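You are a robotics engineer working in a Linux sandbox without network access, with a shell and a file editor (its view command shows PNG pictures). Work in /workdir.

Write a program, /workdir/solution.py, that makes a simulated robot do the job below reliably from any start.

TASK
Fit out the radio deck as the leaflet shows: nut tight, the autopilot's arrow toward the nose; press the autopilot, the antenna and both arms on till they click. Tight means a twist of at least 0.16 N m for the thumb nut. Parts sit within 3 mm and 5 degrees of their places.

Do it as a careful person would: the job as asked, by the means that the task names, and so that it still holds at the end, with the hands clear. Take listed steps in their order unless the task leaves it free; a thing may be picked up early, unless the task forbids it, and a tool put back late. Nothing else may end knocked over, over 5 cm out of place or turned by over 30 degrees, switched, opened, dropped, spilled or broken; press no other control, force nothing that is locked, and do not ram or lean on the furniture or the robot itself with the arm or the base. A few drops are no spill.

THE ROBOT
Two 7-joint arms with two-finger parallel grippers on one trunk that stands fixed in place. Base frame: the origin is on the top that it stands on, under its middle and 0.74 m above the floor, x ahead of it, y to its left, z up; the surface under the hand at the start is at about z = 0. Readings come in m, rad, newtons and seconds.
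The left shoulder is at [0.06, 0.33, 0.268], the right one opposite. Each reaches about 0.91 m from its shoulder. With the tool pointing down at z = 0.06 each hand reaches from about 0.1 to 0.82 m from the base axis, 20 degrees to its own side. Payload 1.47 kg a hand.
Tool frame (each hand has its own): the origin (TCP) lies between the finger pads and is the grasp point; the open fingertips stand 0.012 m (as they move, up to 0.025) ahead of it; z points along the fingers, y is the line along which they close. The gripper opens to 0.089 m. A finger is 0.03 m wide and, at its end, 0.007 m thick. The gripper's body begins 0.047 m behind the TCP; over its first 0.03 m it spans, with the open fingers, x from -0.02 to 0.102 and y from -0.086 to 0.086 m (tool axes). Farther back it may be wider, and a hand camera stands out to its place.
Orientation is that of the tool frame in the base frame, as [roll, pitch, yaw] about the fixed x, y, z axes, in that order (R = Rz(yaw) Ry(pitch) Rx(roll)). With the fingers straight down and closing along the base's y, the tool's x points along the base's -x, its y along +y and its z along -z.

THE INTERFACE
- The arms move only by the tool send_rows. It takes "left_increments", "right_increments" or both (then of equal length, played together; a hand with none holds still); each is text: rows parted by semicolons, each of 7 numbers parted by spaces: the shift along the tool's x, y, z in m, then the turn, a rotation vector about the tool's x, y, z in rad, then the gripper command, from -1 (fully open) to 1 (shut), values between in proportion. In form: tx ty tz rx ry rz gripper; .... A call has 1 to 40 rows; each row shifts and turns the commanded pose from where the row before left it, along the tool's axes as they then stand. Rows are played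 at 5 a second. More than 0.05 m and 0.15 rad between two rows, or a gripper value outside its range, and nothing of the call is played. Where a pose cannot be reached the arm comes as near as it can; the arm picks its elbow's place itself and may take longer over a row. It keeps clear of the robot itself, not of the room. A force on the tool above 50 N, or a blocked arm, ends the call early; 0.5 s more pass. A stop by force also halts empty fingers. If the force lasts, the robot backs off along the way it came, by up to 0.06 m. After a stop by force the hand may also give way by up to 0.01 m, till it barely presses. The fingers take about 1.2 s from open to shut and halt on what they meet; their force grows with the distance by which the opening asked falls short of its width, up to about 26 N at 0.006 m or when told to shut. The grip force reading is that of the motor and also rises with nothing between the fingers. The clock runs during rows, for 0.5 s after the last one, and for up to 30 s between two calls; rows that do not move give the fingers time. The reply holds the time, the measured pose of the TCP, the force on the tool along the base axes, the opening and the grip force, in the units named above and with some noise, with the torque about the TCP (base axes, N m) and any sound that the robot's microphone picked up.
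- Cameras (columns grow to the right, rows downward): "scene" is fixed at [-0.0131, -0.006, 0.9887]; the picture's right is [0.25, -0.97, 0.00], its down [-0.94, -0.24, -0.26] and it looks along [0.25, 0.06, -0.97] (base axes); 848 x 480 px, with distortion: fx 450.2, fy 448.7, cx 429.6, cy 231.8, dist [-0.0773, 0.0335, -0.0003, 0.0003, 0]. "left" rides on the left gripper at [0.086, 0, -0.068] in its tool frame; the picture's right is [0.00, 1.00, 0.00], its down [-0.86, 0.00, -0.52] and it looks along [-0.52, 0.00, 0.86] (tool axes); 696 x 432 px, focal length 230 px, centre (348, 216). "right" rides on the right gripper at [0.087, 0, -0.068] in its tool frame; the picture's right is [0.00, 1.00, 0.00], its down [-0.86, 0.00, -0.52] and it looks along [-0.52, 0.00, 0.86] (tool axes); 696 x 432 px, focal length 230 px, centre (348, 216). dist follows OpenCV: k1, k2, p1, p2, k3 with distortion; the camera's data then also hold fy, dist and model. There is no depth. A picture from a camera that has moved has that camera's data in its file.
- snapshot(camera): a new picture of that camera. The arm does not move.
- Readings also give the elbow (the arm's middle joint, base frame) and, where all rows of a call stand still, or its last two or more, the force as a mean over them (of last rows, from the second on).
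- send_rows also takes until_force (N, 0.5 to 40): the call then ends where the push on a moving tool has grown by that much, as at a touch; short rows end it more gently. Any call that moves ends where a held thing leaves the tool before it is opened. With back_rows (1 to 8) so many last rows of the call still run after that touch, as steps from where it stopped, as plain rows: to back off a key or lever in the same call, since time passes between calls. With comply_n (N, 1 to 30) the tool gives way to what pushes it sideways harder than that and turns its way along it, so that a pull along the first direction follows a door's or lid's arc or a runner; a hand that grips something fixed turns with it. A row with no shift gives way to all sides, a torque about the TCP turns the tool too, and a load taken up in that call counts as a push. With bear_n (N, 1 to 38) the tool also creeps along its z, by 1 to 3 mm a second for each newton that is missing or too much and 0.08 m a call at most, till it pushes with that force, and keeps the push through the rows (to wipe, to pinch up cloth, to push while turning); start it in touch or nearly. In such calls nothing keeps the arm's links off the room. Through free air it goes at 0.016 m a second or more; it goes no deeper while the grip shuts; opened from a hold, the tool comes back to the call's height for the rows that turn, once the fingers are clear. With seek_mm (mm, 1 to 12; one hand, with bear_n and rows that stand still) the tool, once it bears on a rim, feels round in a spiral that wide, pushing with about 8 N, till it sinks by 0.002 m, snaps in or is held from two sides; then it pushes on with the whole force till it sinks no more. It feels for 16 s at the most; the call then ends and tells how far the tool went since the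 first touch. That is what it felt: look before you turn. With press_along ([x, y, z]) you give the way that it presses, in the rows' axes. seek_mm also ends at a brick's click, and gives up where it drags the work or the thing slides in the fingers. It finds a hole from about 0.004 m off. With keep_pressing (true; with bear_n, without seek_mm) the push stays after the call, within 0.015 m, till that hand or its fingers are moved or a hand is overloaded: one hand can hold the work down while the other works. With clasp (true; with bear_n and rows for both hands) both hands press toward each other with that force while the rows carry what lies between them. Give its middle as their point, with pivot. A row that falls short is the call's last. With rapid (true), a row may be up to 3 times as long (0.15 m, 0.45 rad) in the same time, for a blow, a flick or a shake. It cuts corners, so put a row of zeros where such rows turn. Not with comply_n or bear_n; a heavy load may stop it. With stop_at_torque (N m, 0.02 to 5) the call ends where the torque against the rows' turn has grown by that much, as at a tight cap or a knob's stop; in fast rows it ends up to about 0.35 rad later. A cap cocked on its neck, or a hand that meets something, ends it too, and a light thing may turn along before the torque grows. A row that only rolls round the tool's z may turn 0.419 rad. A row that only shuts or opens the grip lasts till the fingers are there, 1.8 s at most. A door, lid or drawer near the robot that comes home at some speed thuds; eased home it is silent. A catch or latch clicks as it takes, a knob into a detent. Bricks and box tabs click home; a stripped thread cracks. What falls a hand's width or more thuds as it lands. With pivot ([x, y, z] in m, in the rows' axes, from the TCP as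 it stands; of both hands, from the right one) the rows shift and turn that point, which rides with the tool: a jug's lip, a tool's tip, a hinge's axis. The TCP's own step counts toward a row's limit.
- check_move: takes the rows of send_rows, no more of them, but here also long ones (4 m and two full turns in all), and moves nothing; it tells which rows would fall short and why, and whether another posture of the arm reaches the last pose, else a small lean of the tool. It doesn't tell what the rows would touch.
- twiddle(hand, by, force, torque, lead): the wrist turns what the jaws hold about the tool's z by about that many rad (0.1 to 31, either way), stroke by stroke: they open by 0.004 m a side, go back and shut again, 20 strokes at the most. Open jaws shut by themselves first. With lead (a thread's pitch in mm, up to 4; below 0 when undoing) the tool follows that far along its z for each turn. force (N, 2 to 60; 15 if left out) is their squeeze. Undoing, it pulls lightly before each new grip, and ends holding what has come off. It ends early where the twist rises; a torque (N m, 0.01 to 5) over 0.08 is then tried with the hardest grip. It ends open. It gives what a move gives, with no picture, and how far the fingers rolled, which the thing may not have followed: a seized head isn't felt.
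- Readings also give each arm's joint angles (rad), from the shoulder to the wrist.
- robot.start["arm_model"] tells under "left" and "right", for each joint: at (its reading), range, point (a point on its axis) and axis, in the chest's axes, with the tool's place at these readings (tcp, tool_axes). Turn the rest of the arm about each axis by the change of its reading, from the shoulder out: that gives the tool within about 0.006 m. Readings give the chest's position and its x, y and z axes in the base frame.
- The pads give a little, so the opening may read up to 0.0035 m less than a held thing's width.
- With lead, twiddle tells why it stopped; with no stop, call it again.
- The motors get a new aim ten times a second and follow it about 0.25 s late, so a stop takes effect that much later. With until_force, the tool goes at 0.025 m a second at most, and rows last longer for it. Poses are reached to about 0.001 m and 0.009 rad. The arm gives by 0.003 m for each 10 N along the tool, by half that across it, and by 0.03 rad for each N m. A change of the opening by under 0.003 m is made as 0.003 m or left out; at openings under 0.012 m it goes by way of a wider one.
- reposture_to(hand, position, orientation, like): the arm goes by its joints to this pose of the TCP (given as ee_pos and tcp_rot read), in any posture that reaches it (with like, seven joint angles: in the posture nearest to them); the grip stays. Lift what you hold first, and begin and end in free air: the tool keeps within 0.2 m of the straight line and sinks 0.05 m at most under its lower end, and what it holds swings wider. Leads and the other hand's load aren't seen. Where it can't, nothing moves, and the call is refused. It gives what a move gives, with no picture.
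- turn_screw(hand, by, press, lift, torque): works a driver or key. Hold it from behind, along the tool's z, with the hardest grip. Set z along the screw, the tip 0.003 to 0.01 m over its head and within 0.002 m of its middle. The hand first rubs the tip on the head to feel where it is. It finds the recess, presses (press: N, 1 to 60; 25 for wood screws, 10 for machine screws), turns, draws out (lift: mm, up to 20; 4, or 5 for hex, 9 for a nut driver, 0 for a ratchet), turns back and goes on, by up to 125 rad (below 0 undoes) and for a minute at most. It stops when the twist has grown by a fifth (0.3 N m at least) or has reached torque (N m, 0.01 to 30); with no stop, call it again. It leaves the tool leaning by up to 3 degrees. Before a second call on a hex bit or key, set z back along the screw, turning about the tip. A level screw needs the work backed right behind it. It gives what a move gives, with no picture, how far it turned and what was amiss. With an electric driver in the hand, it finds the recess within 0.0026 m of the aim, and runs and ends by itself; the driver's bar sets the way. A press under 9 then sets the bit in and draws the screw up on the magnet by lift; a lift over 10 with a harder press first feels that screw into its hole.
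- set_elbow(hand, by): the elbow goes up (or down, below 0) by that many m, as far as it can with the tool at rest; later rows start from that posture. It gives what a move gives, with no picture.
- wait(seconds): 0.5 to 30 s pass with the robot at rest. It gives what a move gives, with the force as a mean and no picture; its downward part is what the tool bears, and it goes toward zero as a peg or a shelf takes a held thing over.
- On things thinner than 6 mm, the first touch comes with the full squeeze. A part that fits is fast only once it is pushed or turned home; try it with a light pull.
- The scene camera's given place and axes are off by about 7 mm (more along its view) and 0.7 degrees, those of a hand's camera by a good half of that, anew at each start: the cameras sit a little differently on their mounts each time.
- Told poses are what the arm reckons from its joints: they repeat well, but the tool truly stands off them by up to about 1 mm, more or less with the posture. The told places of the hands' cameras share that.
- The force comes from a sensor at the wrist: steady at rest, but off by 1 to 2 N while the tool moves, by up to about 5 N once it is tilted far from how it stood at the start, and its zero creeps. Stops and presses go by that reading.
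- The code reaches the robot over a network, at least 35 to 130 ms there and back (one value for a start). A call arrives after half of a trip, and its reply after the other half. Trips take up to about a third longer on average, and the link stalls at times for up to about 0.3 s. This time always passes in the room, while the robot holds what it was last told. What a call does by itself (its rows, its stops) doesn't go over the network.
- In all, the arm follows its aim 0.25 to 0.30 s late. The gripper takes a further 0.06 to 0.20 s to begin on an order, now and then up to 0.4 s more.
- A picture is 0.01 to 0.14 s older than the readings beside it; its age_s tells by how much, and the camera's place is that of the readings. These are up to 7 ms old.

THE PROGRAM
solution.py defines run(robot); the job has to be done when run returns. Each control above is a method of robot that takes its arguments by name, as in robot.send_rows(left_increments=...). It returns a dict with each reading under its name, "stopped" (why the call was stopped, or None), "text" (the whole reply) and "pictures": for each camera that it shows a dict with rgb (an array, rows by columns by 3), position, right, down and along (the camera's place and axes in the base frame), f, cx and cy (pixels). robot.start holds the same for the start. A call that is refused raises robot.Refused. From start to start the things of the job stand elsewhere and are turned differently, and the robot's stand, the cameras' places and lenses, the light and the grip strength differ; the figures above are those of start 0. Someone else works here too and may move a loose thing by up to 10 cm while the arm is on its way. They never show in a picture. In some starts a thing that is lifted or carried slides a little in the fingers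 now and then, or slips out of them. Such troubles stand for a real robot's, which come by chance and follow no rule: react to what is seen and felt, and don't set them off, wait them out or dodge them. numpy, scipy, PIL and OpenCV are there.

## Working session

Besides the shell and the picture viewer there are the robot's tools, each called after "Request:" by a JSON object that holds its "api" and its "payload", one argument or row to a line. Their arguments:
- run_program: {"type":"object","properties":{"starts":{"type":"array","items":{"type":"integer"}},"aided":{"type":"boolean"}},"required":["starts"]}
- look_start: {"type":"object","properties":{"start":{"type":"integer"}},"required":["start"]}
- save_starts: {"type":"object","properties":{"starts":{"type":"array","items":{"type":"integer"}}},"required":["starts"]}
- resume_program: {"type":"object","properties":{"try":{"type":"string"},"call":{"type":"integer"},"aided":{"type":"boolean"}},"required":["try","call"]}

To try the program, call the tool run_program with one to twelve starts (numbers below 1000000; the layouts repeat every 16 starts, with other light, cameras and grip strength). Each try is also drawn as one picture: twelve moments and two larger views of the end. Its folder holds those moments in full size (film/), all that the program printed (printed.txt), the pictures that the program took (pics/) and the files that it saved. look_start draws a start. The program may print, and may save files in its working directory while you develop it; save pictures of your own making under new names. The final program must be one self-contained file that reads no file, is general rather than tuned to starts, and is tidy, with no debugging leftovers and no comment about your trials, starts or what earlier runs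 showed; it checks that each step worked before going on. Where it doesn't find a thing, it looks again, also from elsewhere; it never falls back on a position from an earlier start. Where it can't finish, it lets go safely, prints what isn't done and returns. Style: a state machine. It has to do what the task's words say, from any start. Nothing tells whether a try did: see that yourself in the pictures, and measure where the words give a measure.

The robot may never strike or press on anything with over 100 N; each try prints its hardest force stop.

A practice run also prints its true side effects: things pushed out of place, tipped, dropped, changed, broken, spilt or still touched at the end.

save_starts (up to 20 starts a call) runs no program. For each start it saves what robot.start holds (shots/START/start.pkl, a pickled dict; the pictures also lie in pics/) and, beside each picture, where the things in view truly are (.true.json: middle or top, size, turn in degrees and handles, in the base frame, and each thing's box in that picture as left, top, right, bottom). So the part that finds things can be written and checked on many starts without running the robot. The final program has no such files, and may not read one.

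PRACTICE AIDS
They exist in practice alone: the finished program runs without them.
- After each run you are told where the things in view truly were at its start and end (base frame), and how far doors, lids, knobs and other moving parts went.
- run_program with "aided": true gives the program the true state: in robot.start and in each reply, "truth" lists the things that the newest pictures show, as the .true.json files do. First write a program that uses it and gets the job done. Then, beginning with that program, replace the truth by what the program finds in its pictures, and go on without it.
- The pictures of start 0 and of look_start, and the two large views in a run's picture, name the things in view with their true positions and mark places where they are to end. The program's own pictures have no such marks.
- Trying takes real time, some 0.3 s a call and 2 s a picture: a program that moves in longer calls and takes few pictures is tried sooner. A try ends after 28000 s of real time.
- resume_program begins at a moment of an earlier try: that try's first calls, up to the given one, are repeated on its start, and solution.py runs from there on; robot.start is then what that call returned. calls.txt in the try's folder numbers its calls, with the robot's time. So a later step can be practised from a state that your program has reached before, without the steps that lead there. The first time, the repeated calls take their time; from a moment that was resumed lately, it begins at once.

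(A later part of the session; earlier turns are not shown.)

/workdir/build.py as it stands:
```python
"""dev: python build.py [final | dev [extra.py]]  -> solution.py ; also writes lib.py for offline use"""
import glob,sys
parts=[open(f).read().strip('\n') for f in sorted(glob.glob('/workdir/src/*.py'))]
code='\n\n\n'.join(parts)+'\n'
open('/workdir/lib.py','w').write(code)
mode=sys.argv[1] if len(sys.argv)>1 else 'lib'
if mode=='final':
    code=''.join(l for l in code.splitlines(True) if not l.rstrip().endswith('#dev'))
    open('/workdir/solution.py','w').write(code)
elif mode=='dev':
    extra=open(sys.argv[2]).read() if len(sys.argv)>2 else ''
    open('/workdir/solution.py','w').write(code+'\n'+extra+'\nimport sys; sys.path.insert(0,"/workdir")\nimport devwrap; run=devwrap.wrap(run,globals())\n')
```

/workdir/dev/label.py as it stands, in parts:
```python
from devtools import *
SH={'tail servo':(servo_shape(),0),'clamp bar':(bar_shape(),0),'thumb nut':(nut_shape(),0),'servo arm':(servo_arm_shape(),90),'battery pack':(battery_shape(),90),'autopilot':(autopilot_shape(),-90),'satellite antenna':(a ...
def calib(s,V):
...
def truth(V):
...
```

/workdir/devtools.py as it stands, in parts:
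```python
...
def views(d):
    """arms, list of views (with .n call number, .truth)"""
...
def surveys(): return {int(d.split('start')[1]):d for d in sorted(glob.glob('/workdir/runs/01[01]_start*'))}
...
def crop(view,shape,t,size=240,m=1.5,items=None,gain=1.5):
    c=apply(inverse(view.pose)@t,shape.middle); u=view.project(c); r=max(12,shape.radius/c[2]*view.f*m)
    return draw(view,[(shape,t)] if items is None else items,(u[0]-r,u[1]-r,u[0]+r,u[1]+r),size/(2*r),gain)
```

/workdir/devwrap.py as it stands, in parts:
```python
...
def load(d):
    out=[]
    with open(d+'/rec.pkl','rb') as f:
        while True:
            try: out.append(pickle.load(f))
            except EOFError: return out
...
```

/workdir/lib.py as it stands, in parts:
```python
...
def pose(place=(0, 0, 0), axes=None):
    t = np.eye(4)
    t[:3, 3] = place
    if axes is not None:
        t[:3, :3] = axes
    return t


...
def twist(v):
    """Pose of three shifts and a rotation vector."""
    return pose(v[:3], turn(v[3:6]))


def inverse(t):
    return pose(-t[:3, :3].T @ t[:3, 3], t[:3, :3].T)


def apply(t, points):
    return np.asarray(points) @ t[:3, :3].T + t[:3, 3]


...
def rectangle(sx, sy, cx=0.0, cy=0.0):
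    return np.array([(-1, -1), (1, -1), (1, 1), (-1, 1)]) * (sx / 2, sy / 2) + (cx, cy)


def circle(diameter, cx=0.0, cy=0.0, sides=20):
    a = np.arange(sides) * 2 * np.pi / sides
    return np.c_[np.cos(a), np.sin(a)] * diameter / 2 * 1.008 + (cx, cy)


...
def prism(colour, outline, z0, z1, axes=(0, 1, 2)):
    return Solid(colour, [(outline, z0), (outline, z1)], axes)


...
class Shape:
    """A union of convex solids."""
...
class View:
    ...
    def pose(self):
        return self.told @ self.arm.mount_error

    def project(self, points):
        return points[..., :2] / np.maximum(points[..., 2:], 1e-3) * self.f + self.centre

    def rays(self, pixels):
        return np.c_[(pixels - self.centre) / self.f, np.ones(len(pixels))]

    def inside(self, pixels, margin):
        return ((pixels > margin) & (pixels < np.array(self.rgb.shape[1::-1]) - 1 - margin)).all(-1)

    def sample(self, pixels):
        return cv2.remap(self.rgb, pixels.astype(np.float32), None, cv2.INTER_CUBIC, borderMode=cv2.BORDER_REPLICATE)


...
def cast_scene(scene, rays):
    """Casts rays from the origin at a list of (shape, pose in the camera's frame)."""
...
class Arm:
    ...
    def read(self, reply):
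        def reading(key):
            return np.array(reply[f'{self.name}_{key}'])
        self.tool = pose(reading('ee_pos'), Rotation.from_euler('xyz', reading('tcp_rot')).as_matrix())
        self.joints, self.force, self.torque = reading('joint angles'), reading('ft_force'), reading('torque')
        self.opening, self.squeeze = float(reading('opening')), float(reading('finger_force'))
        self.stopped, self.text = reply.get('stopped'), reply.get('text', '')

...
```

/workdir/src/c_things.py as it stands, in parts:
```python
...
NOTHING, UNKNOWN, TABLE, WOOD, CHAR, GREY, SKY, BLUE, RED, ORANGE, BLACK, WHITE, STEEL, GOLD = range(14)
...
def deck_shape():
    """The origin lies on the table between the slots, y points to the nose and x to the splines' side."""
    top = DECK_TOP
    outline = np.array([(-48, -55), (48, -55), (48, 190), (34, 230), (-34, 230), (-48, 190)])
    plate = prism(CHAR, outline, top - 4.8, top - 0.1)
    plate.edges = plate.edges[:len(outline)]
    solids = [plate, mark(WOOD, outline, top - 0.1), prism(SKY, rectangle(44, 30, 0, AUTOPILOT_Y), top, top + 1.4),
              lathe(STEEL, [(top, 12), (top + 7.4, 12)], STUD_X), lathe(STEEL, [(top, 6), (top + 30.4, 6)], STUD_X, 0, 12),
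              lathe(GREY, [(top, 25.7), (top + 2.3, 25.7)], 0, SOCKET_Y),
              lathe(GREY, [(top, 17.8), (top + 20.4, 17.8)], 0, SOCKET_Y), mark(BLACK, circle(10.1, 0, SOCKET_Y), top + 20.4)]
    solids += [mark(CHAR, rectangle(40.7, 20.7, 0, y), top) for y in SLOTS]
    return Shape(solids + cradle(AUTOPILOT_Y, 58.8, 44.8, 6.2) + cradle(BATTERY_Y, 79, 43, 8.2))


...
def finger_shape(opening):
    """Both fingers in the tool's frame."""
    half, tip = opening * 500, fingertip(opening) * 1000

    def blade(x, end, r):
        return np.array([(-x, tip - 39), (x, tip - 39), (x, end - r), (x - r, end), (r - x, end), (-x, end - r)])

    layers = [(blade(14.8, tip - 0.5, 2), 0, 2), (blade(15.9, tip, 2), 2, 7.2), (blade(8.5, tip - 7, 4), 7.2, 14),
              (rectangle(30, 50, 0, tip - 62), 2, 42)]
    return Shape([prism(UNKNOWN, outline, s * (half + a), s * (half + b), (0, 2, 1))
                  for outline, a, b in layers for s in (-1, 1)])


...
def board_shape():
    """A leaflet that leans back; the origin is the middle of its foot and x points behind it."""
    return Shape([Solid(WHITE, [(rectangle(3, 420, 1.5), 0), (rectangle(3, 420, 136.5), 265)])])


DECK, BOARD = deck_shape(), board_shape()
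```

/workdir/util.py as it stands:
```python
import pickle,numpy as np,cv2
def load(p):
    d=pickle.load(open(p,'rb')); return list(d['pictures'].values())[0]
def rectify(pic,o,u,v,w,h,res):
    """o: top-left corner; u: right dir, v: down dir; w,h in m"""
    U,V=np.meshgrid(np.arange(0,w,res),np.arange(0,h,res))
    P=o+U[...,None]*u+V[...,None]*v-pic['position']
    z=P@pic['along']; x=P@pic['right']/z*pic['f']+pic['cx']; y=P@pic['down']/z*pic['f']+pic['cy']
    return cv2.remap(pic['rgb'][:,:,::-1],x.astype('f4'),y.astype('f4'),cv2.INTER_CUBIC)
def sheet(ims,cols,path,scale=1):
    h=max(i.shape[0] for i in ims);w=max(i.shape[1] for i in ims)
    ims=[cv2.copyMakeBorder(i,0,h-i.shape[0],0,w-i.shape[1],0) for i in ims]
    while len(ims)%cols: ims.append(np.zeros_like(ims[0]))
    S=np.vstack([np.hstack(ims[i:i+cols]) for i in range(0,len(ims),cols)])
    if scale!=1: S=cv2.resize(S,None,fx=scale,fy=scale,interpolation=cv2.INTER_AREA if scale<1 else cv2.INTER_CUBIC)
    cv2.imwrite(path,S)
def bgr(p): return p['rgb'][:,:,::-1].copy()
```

View /workdir/view/a.png

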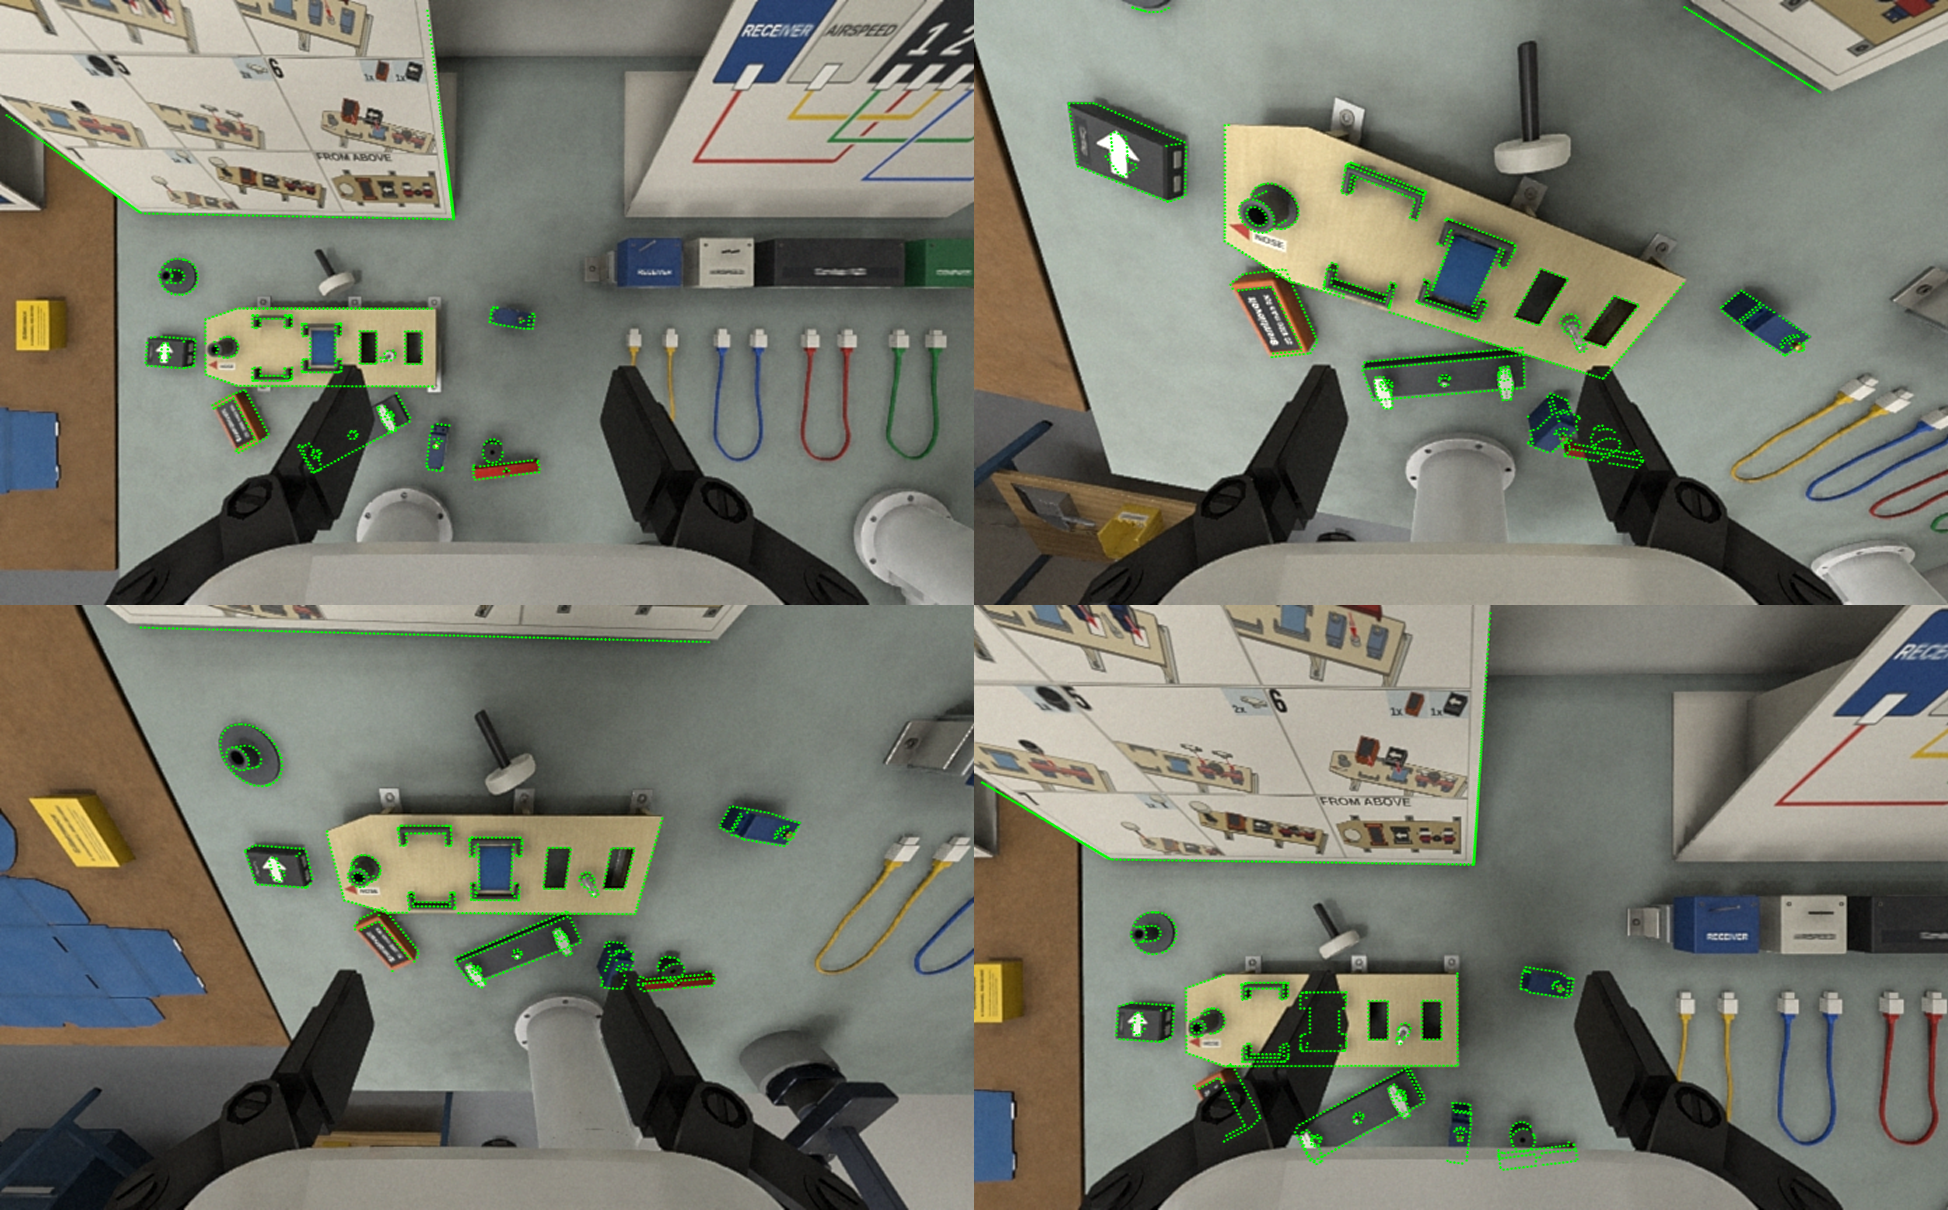

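```bash
cd /workdir && sed -i "s/'autopilot':(autopilot_shape(),-90)/'autopilot':(autopilot_shape(),90)/" dev/label.py && cat >> devtools.py <<'E'
def ortho(v,T,x0,x1,y0,y1,z,res=0.4):
    U,V=np.meshgrid(np.arange(y1,y0,-res),np.arange(x1,x0,-res))
    P=apply(inverse(v.pose)@T,np.dstack([V,U,np.full_like(U,z)])/1000)
    im=(v.sample(v.project(P))[:,:,::-1]*1.3).clip(0,255).astype('u1').copy()
    for y in range(int(np.ceil(y0/10))*10+10,y1,10):
        c=int((y1-y)/res); im[::6,c]=(0,255,255)
        if y%20==0: cv2.putText(im,str(y),(c-10,12),0,0.35,(0,0,255))
    for x in range(int(np.ceil(x0/10))*10+10,x1,10):
        r=int((x1-x)/res); im[r,::6]=(0,255,255); cv2.putText(im,str(x),(2,r+4),0,0.35,(0,0,255))
    return im
E
./py - <<'E'
from label import *
cal=pickle.load(open('dev/cal.pkl','rb')); S=surveys()
arms,V=views(S[13]); arms['left'].mount_error=twist(cal[13][0][:6]); D=cal[13][1]
a=ortho(V[5],D,20,100,-90,250,2)
b=ortho(V[1],D,-100,-20,-90,250,2)
arms,V=views(S[9]); arms['left'].mount_error=twist(cal[9][0][:6]); D=cal[9][1]
c=ortho(V[3],D,-100,-20,-90,250,2)
d=ortho(V[2],D,20,100,-90,250,2)
sheet([a,b,c,d],2,'view/a.png')
E
```

```text
(no output)
```

View /workdir/view/a.png

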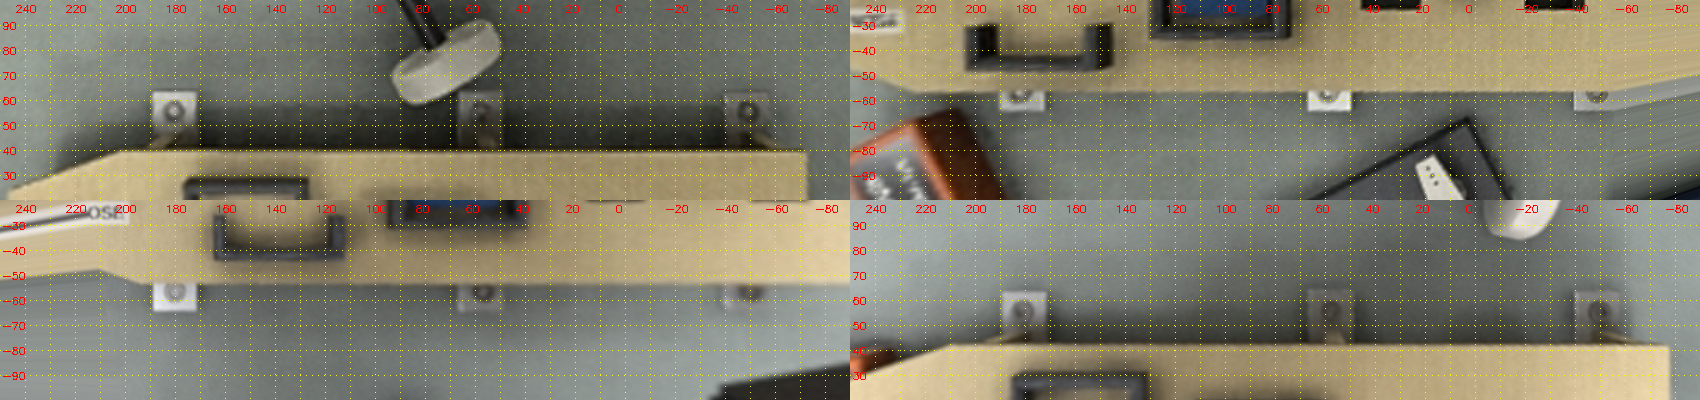

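```bash
cd /workdir && python - <<'E'
p='src/c_things.py'; s=open(p).read()
s=s.replace("""    return Shape(solids + cradle""","""    for y in (-52, 57, 180):
        for support in (prism(UNKNOWN, rectangle(128, 18, 0, y), 0, 3), prism(CHAR, rectangle(95, 6, 0, y), 3, top - 4.8)):
            support.edges = support.edges[:0]
            solids.append(support)
    return Shape(solids + cradle""")
s=s.replace('''    """Both fingers in the tool's frame."""''','''    """What a hand's camera sees of its own gripper, in the tool's frame."""''')
s=s.replace("""    return Shape([prism(UNKNOWN, outline, s * (half + a), s * (half + b), (0, 2, 1))
                  for outline, a, b in layers for s in (-1, 1)])""","""    fingers = [prism(UNKNOWN, outline, s * (half + a), s * (half + b), (0, 2, 1)) for outline, a, b in layers for s in (-1, 1)]
    return Shape(fingers + [prism(UNKNOWN, rectangle(44, 116), -120, -57)])""")
s=s.replace("[(rectangle(3, 420, 1.5), 0), (rectangle(3, 420, 136.5), 265)]","[(rectangle(4, 420, 2), 0), (rectangle(4, 420, 137), 265)]")
open(p,'w').write(s)
E
python build.py && ./py - <<'E'
from label import *
cal=pickle.load(open('dev/cal.pkl','rb')); S=surveys()
data={}
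names='NOTHING UNKNOWN TABLE WOOD CHAR GREY SKY BLUE RED ORANGE BLACK WHITE STEEL GOLD'.split()
for s,d in S.items():
    arms,V=views(d); arms['left'].mount_error=twist(cal[s][0][:6]); D=cal[s][1]; T=truth(V); tabs=[]
    for i,v in enumerate(V):
        g=np.mgrid[0:432:2,0:696:2][::-1].reshape(2,-1).T.astype(float); r=v.rays(g); I=inverse(v.pose)
        dep,col,_=cast_scene([(sh,I@t) for n,sh,t in T if sh is not BOARD]+[(DECK,I@D),(finger_shape(v.opening),I@v.tool)],r)
        db=cast_scene([(sh,I@t) for n,sh,t in T if sh is BOARD],r)[0]
        w=r@v.pose[:3,:3].T; k=-v.pose[2,3]/w[:,2]; P=apply(inverse(D),v.pose[:3,3]+w*k[:,None])
        col[(col==NOTHING)&(k>0)&(P[:,0]>-0.17)&(P[:,0]<0.17)&(P[:,1]>-0.22)&(P[:,1]<0.39)]=TABLE
        col[(col==NOTHING)&(k>0)&(P[:,0]>0.07)&(P[:,0]<0.15)&(P[:,1]>0.43)&(P[:,1]<0.65)]=14
        col[db<dep]=15
        col=col.reshape(216,348); rgb=cv2.GaussianBlur(v.rgb,(0,0),0.7)[::2,::2]
        tab=np.median(rgb[col==TABLE],0); tabs.append(tab)
        for c in range(2,16):
            m=ndimage.binary_erosion(col==c) if c in (TABLE,WOOD,14,15,CHAR,GREY,BLUE,BLACK) else col==c
            x=rgb[m]; 
            if len(x)>300: x=x[np.random.choice(len(x),300)]
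            data.setdefault(c,[]).append(np.c_[x,np.tile(tab,(len(x),1)),np.full(len(x),s)])
        if s==13 and i==2: cv2.imwrite('view/b.png',np.where((col==UNKNOWN)[...,None],rgb[:,:,::-1]*(1,1,2)+(0,0,60),rgb[:,:,::-1]))
    print(s,np.round(np.min(tabs,0)),np.round(np.max(tabs,0)))
data={c:np.vstack(x) for c,x in data.items()}; pickle.dump(data,open('dev/col.pkl','wb'))
im=np.full((700,1800,3),255,'u1')
cols={2:(128,160,128),3:(100,190,230),4:(0,60,100),5:(150,100,150),6:(255,200,0),7:(255,0,0),8:(0,0,255),9:(0,128,255),10:(0,0,0),11:(255,0,255),12:(0,200,0),13:(0,215,215),14:(30,70,140),15:(200,200,200)}
for c,x in data.items():
    l=np.log((x[:,:3]+8)/(x[:,3:6]+8)); f=np.c_[l.mean(1),l[:,0]-l[:,2],l[:,1]-(l[:,0]+l[:,2])/2]
    print((names+['BROWN','PAPER'])[c],len(f),*[np.percentile(f[:,k],[5,25,50,75,95]).round(2) for k in range(3)])
    for p in f[np.random.choice(len(f),2500)]:
        cv2.circle(im,(int(450+p[1]*220),int(200-p[0]*200)),1,cols[c],-1); cv2.circle(im,(int(1300+p[1]*220),int(250-p[2]*500)),1,cols[c],-1)
im[-216:,-348:]=cv2.imread('view/b.png')
cv2.imwrite('view/a.png',im)
E
```

```text
1 [84. 91. 90.] [111. 121. 120.]
13 [84. 87. 82.] [104. 110. 103.]
0 [107. 106. 102.] [118. 118. 113.]
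11 [90. 93. 85.] [107. 111. 101.]
2 [87. 94. 88.] [ 99. 107. 101.]
3 [88. 94. 88.] [102. 110. 103.]
4 [81. 92. 91.] [106. 119. 118.]
5 [106. 115. 107.] [137. 147. 139.]
6 [94. 98. 93.] [112. 118. 113.]
7 [114. 117. 106.] [146. 150. 136.]
8 [87. 94. 92.] [116. 125. 123.]
9 [101. 106. 104.] [130. 136. 133.]
TABLE 32400 [-0.41 -0.11  0.01  0.08  0.19] [-0.02 -0.01 -0.    0.01  0.03] [-0.01 -0.    0.    0.    0.01]
WOOD 32400 [-0.08  0.09  0.19  0.26  0.32] [0.3  0.32 0.34 0.35 0.37] [0.02 0.03 0.04 0.04 0.05]
CHAR 20246 [-1.63 -1.26 -1.03 -0.78 -0.5 ] [-0.    0.03  0.1   0.3   0.46] [-0.03 -0.01  0.01  0.03  0.06]
GREY 32138 [-1.25 -0.79 -0.59 -0.44  0.06] [-0.07 -0.05 -0.04  0.    0.11] [-0.07 -0.05 -0.05 -0.04 -0.01]
SKY 20340 [-0.8  -0.65 -0.54 -0.42 -0.3 ] [-0.97 -0.91 -0.85 -0.71 -0.15] [-0.07 -0.05 -0.02 -0.01  0.01]
BLUE 22801 [-1.24 -0.94 -0.71 -0.53 -0.3 ] [-0.81 -0.67 -0.6  -0.49 -0.31] [-0.13 -0.11 -0.1  -0.09 -0.06]
RED 13417 [-1.35 -1.02 -0.82 -0.49 -0.13] [0.26 0.85 1.19 1.35 1.51] [-0.57 -0.54 -0.5  -0.37 -0.12]
ORANGE 13574 [-1.11 -0.89 -0.56 -0.19  0.09] [0.21 0.55 0.81 1.02 1.2 ] [-0.13 -0.11 -0.08 -0.06 -0.03]
BLACK 19804 [-1.67 -1.05 -0.74 -0.56 -0.35] [-0.03 -0.01  0.    0.02  0.05] [-0.06 -0.05 -0.04 -0.03  0.  ]
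WHITE 17645 [-1.07 -0.45  0.24  0.47  0.57] [-0.63  0.03  0.05  0.06  0.09] [-0.09 -0.04 -0.03 -0.03 -0.  ]
STEEL 5407 [-0.42 -0.21 -0.08  0.07  0.32] [0.04 0.08 0.12 0.2  0.32] [-0.04 -0.03 -0.02  0.    0.03]
GOLD 1459 [-1.18 -0.77 -0.41 -0.2   0.13] [-0.4   0.15  0.42  0.7   0.99] [-0.1  -0.03  0.04  0.13  0.25]
BROWN 21992 [-0.39 -0.32 -0.28 -0.24 -0.19] [-0.65  0.55  0.56  0.58  0.6 ] [-0.03 -0.01 -0.01 -0.    0.01]
PAPER 31371 [-0.34  0.13  0.31  0.38  0.46] [0.06 0.08 0.09 0.1  0.37] [-0.04 -0.03 -0.03 -0.02  0.02][ WARN:0@1.913] global loadsave.cpp:1063 imwrite_ Unsupported depth image for selected encoder is fallbacked to CV_8U.
```

View /workdir/view/a.png

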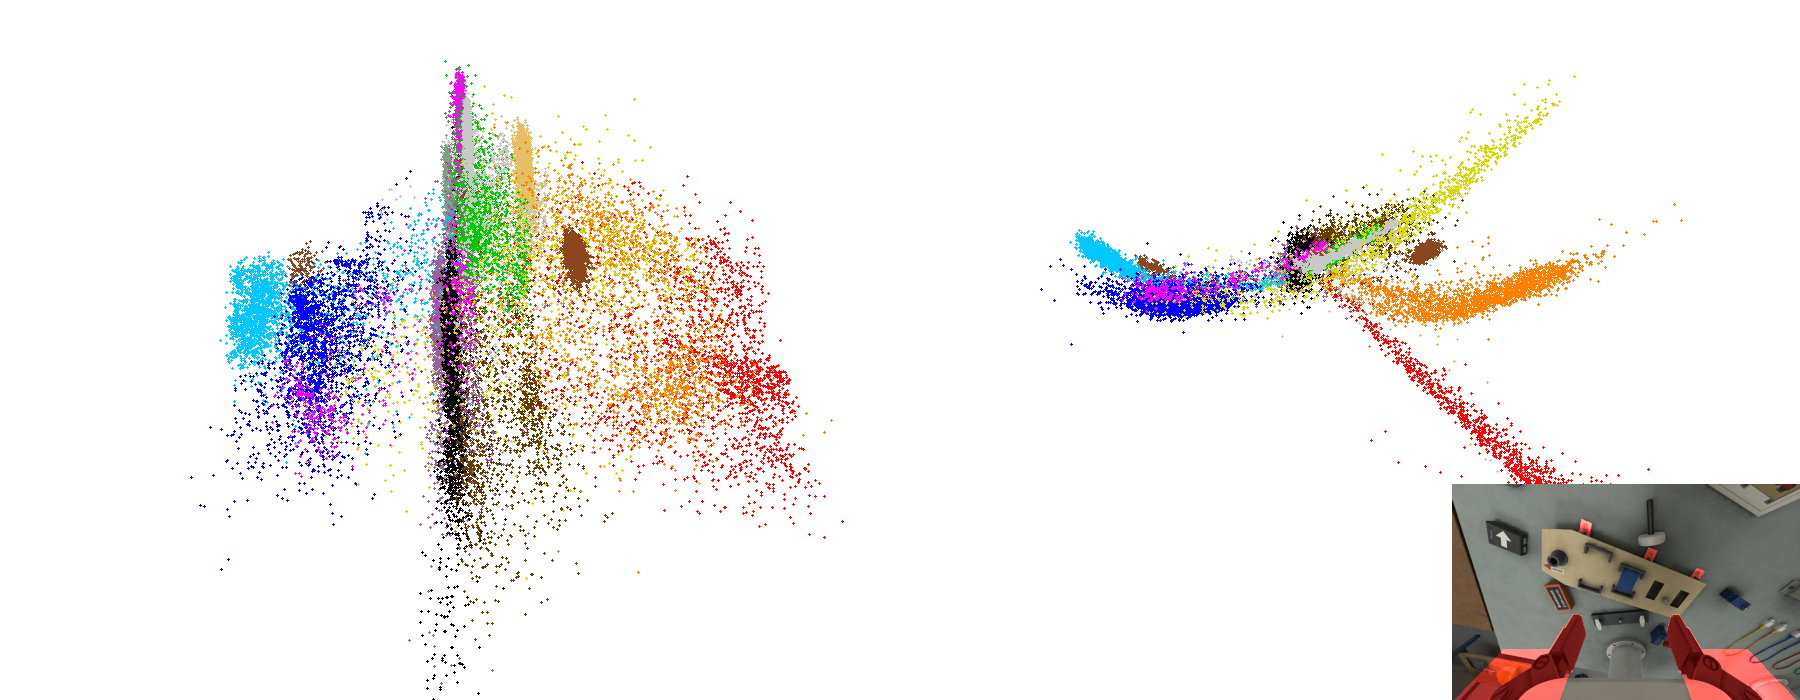

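```bash
cd /workdir && ./py - <<'E'
from label import *
cal=pickle.load(open('dev/cal.pkl','rb')); S=surveys()
ims=[]
for s,d in S.items():
    arms,V=views(d); arms['left'].mount_error=twist(cal[s][0][:6]); T=truth(V)
    for n,sh,t in T:
        if n=='tail servo':
            for side in (1,-1):
                c=[(apply(inverse(t),v.pose[:3,3]),v) for v in V if v.inside(v.project(apply(inverse(v.pose),t[:3,3])),40)]
                e,v=max(c,key=lambda k:k[0][1]*side/np.linalg.norm(k[0])**3)
                if e[1]*side>0.1 and s in (0,2,3,5,7,13): 
                    im=crop(v,sh,t,110,1.3,[],2); cv2.putText(im,f'{s} {side}',(2,12),0,0.45,(0,0,255)); ims.append(im)
for s in (7,8):
    arms,V=views(S[s]); arms['left'].mount_error=twist(cal[s][0][:6]); T=truth(V)
    for nm in ('peg strip','antenna holder','autopilot','battery pack'):
        n,sh,t=[k for k in T if k[0]==nm][0]
        v=min([v for v in V if v.inside(v.project(apply(inverse(v.pose),t[:3,3])),60) and v.project(apply(inverse(v.pose),t[:3,3]))[1]<280],key=lambda v:apply(inverse(v.pose),t[:3,3])[2])
        ims2=globals().setdefault('ims2',[]); ims2.append(crop(v,sh,t,330,1.1))
sheet(ims,12,'view/b.png'); sheet(ims2,4,'view/c.png')
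sheet([cv2.imread('view/b.png'),],1,'view/b.png'); a,b=cv2.imread('view/b.png'),cv2.imread('view/c.png'); w=max(a.shape[1],b.shape[1])
cv2.imwrite('view/a.png',np.vstack([np.pad(x,((0,0),(0,w-x.shape[1]),(0,0))) for x in (a,b)]))
E
```

```text
(no output)
```

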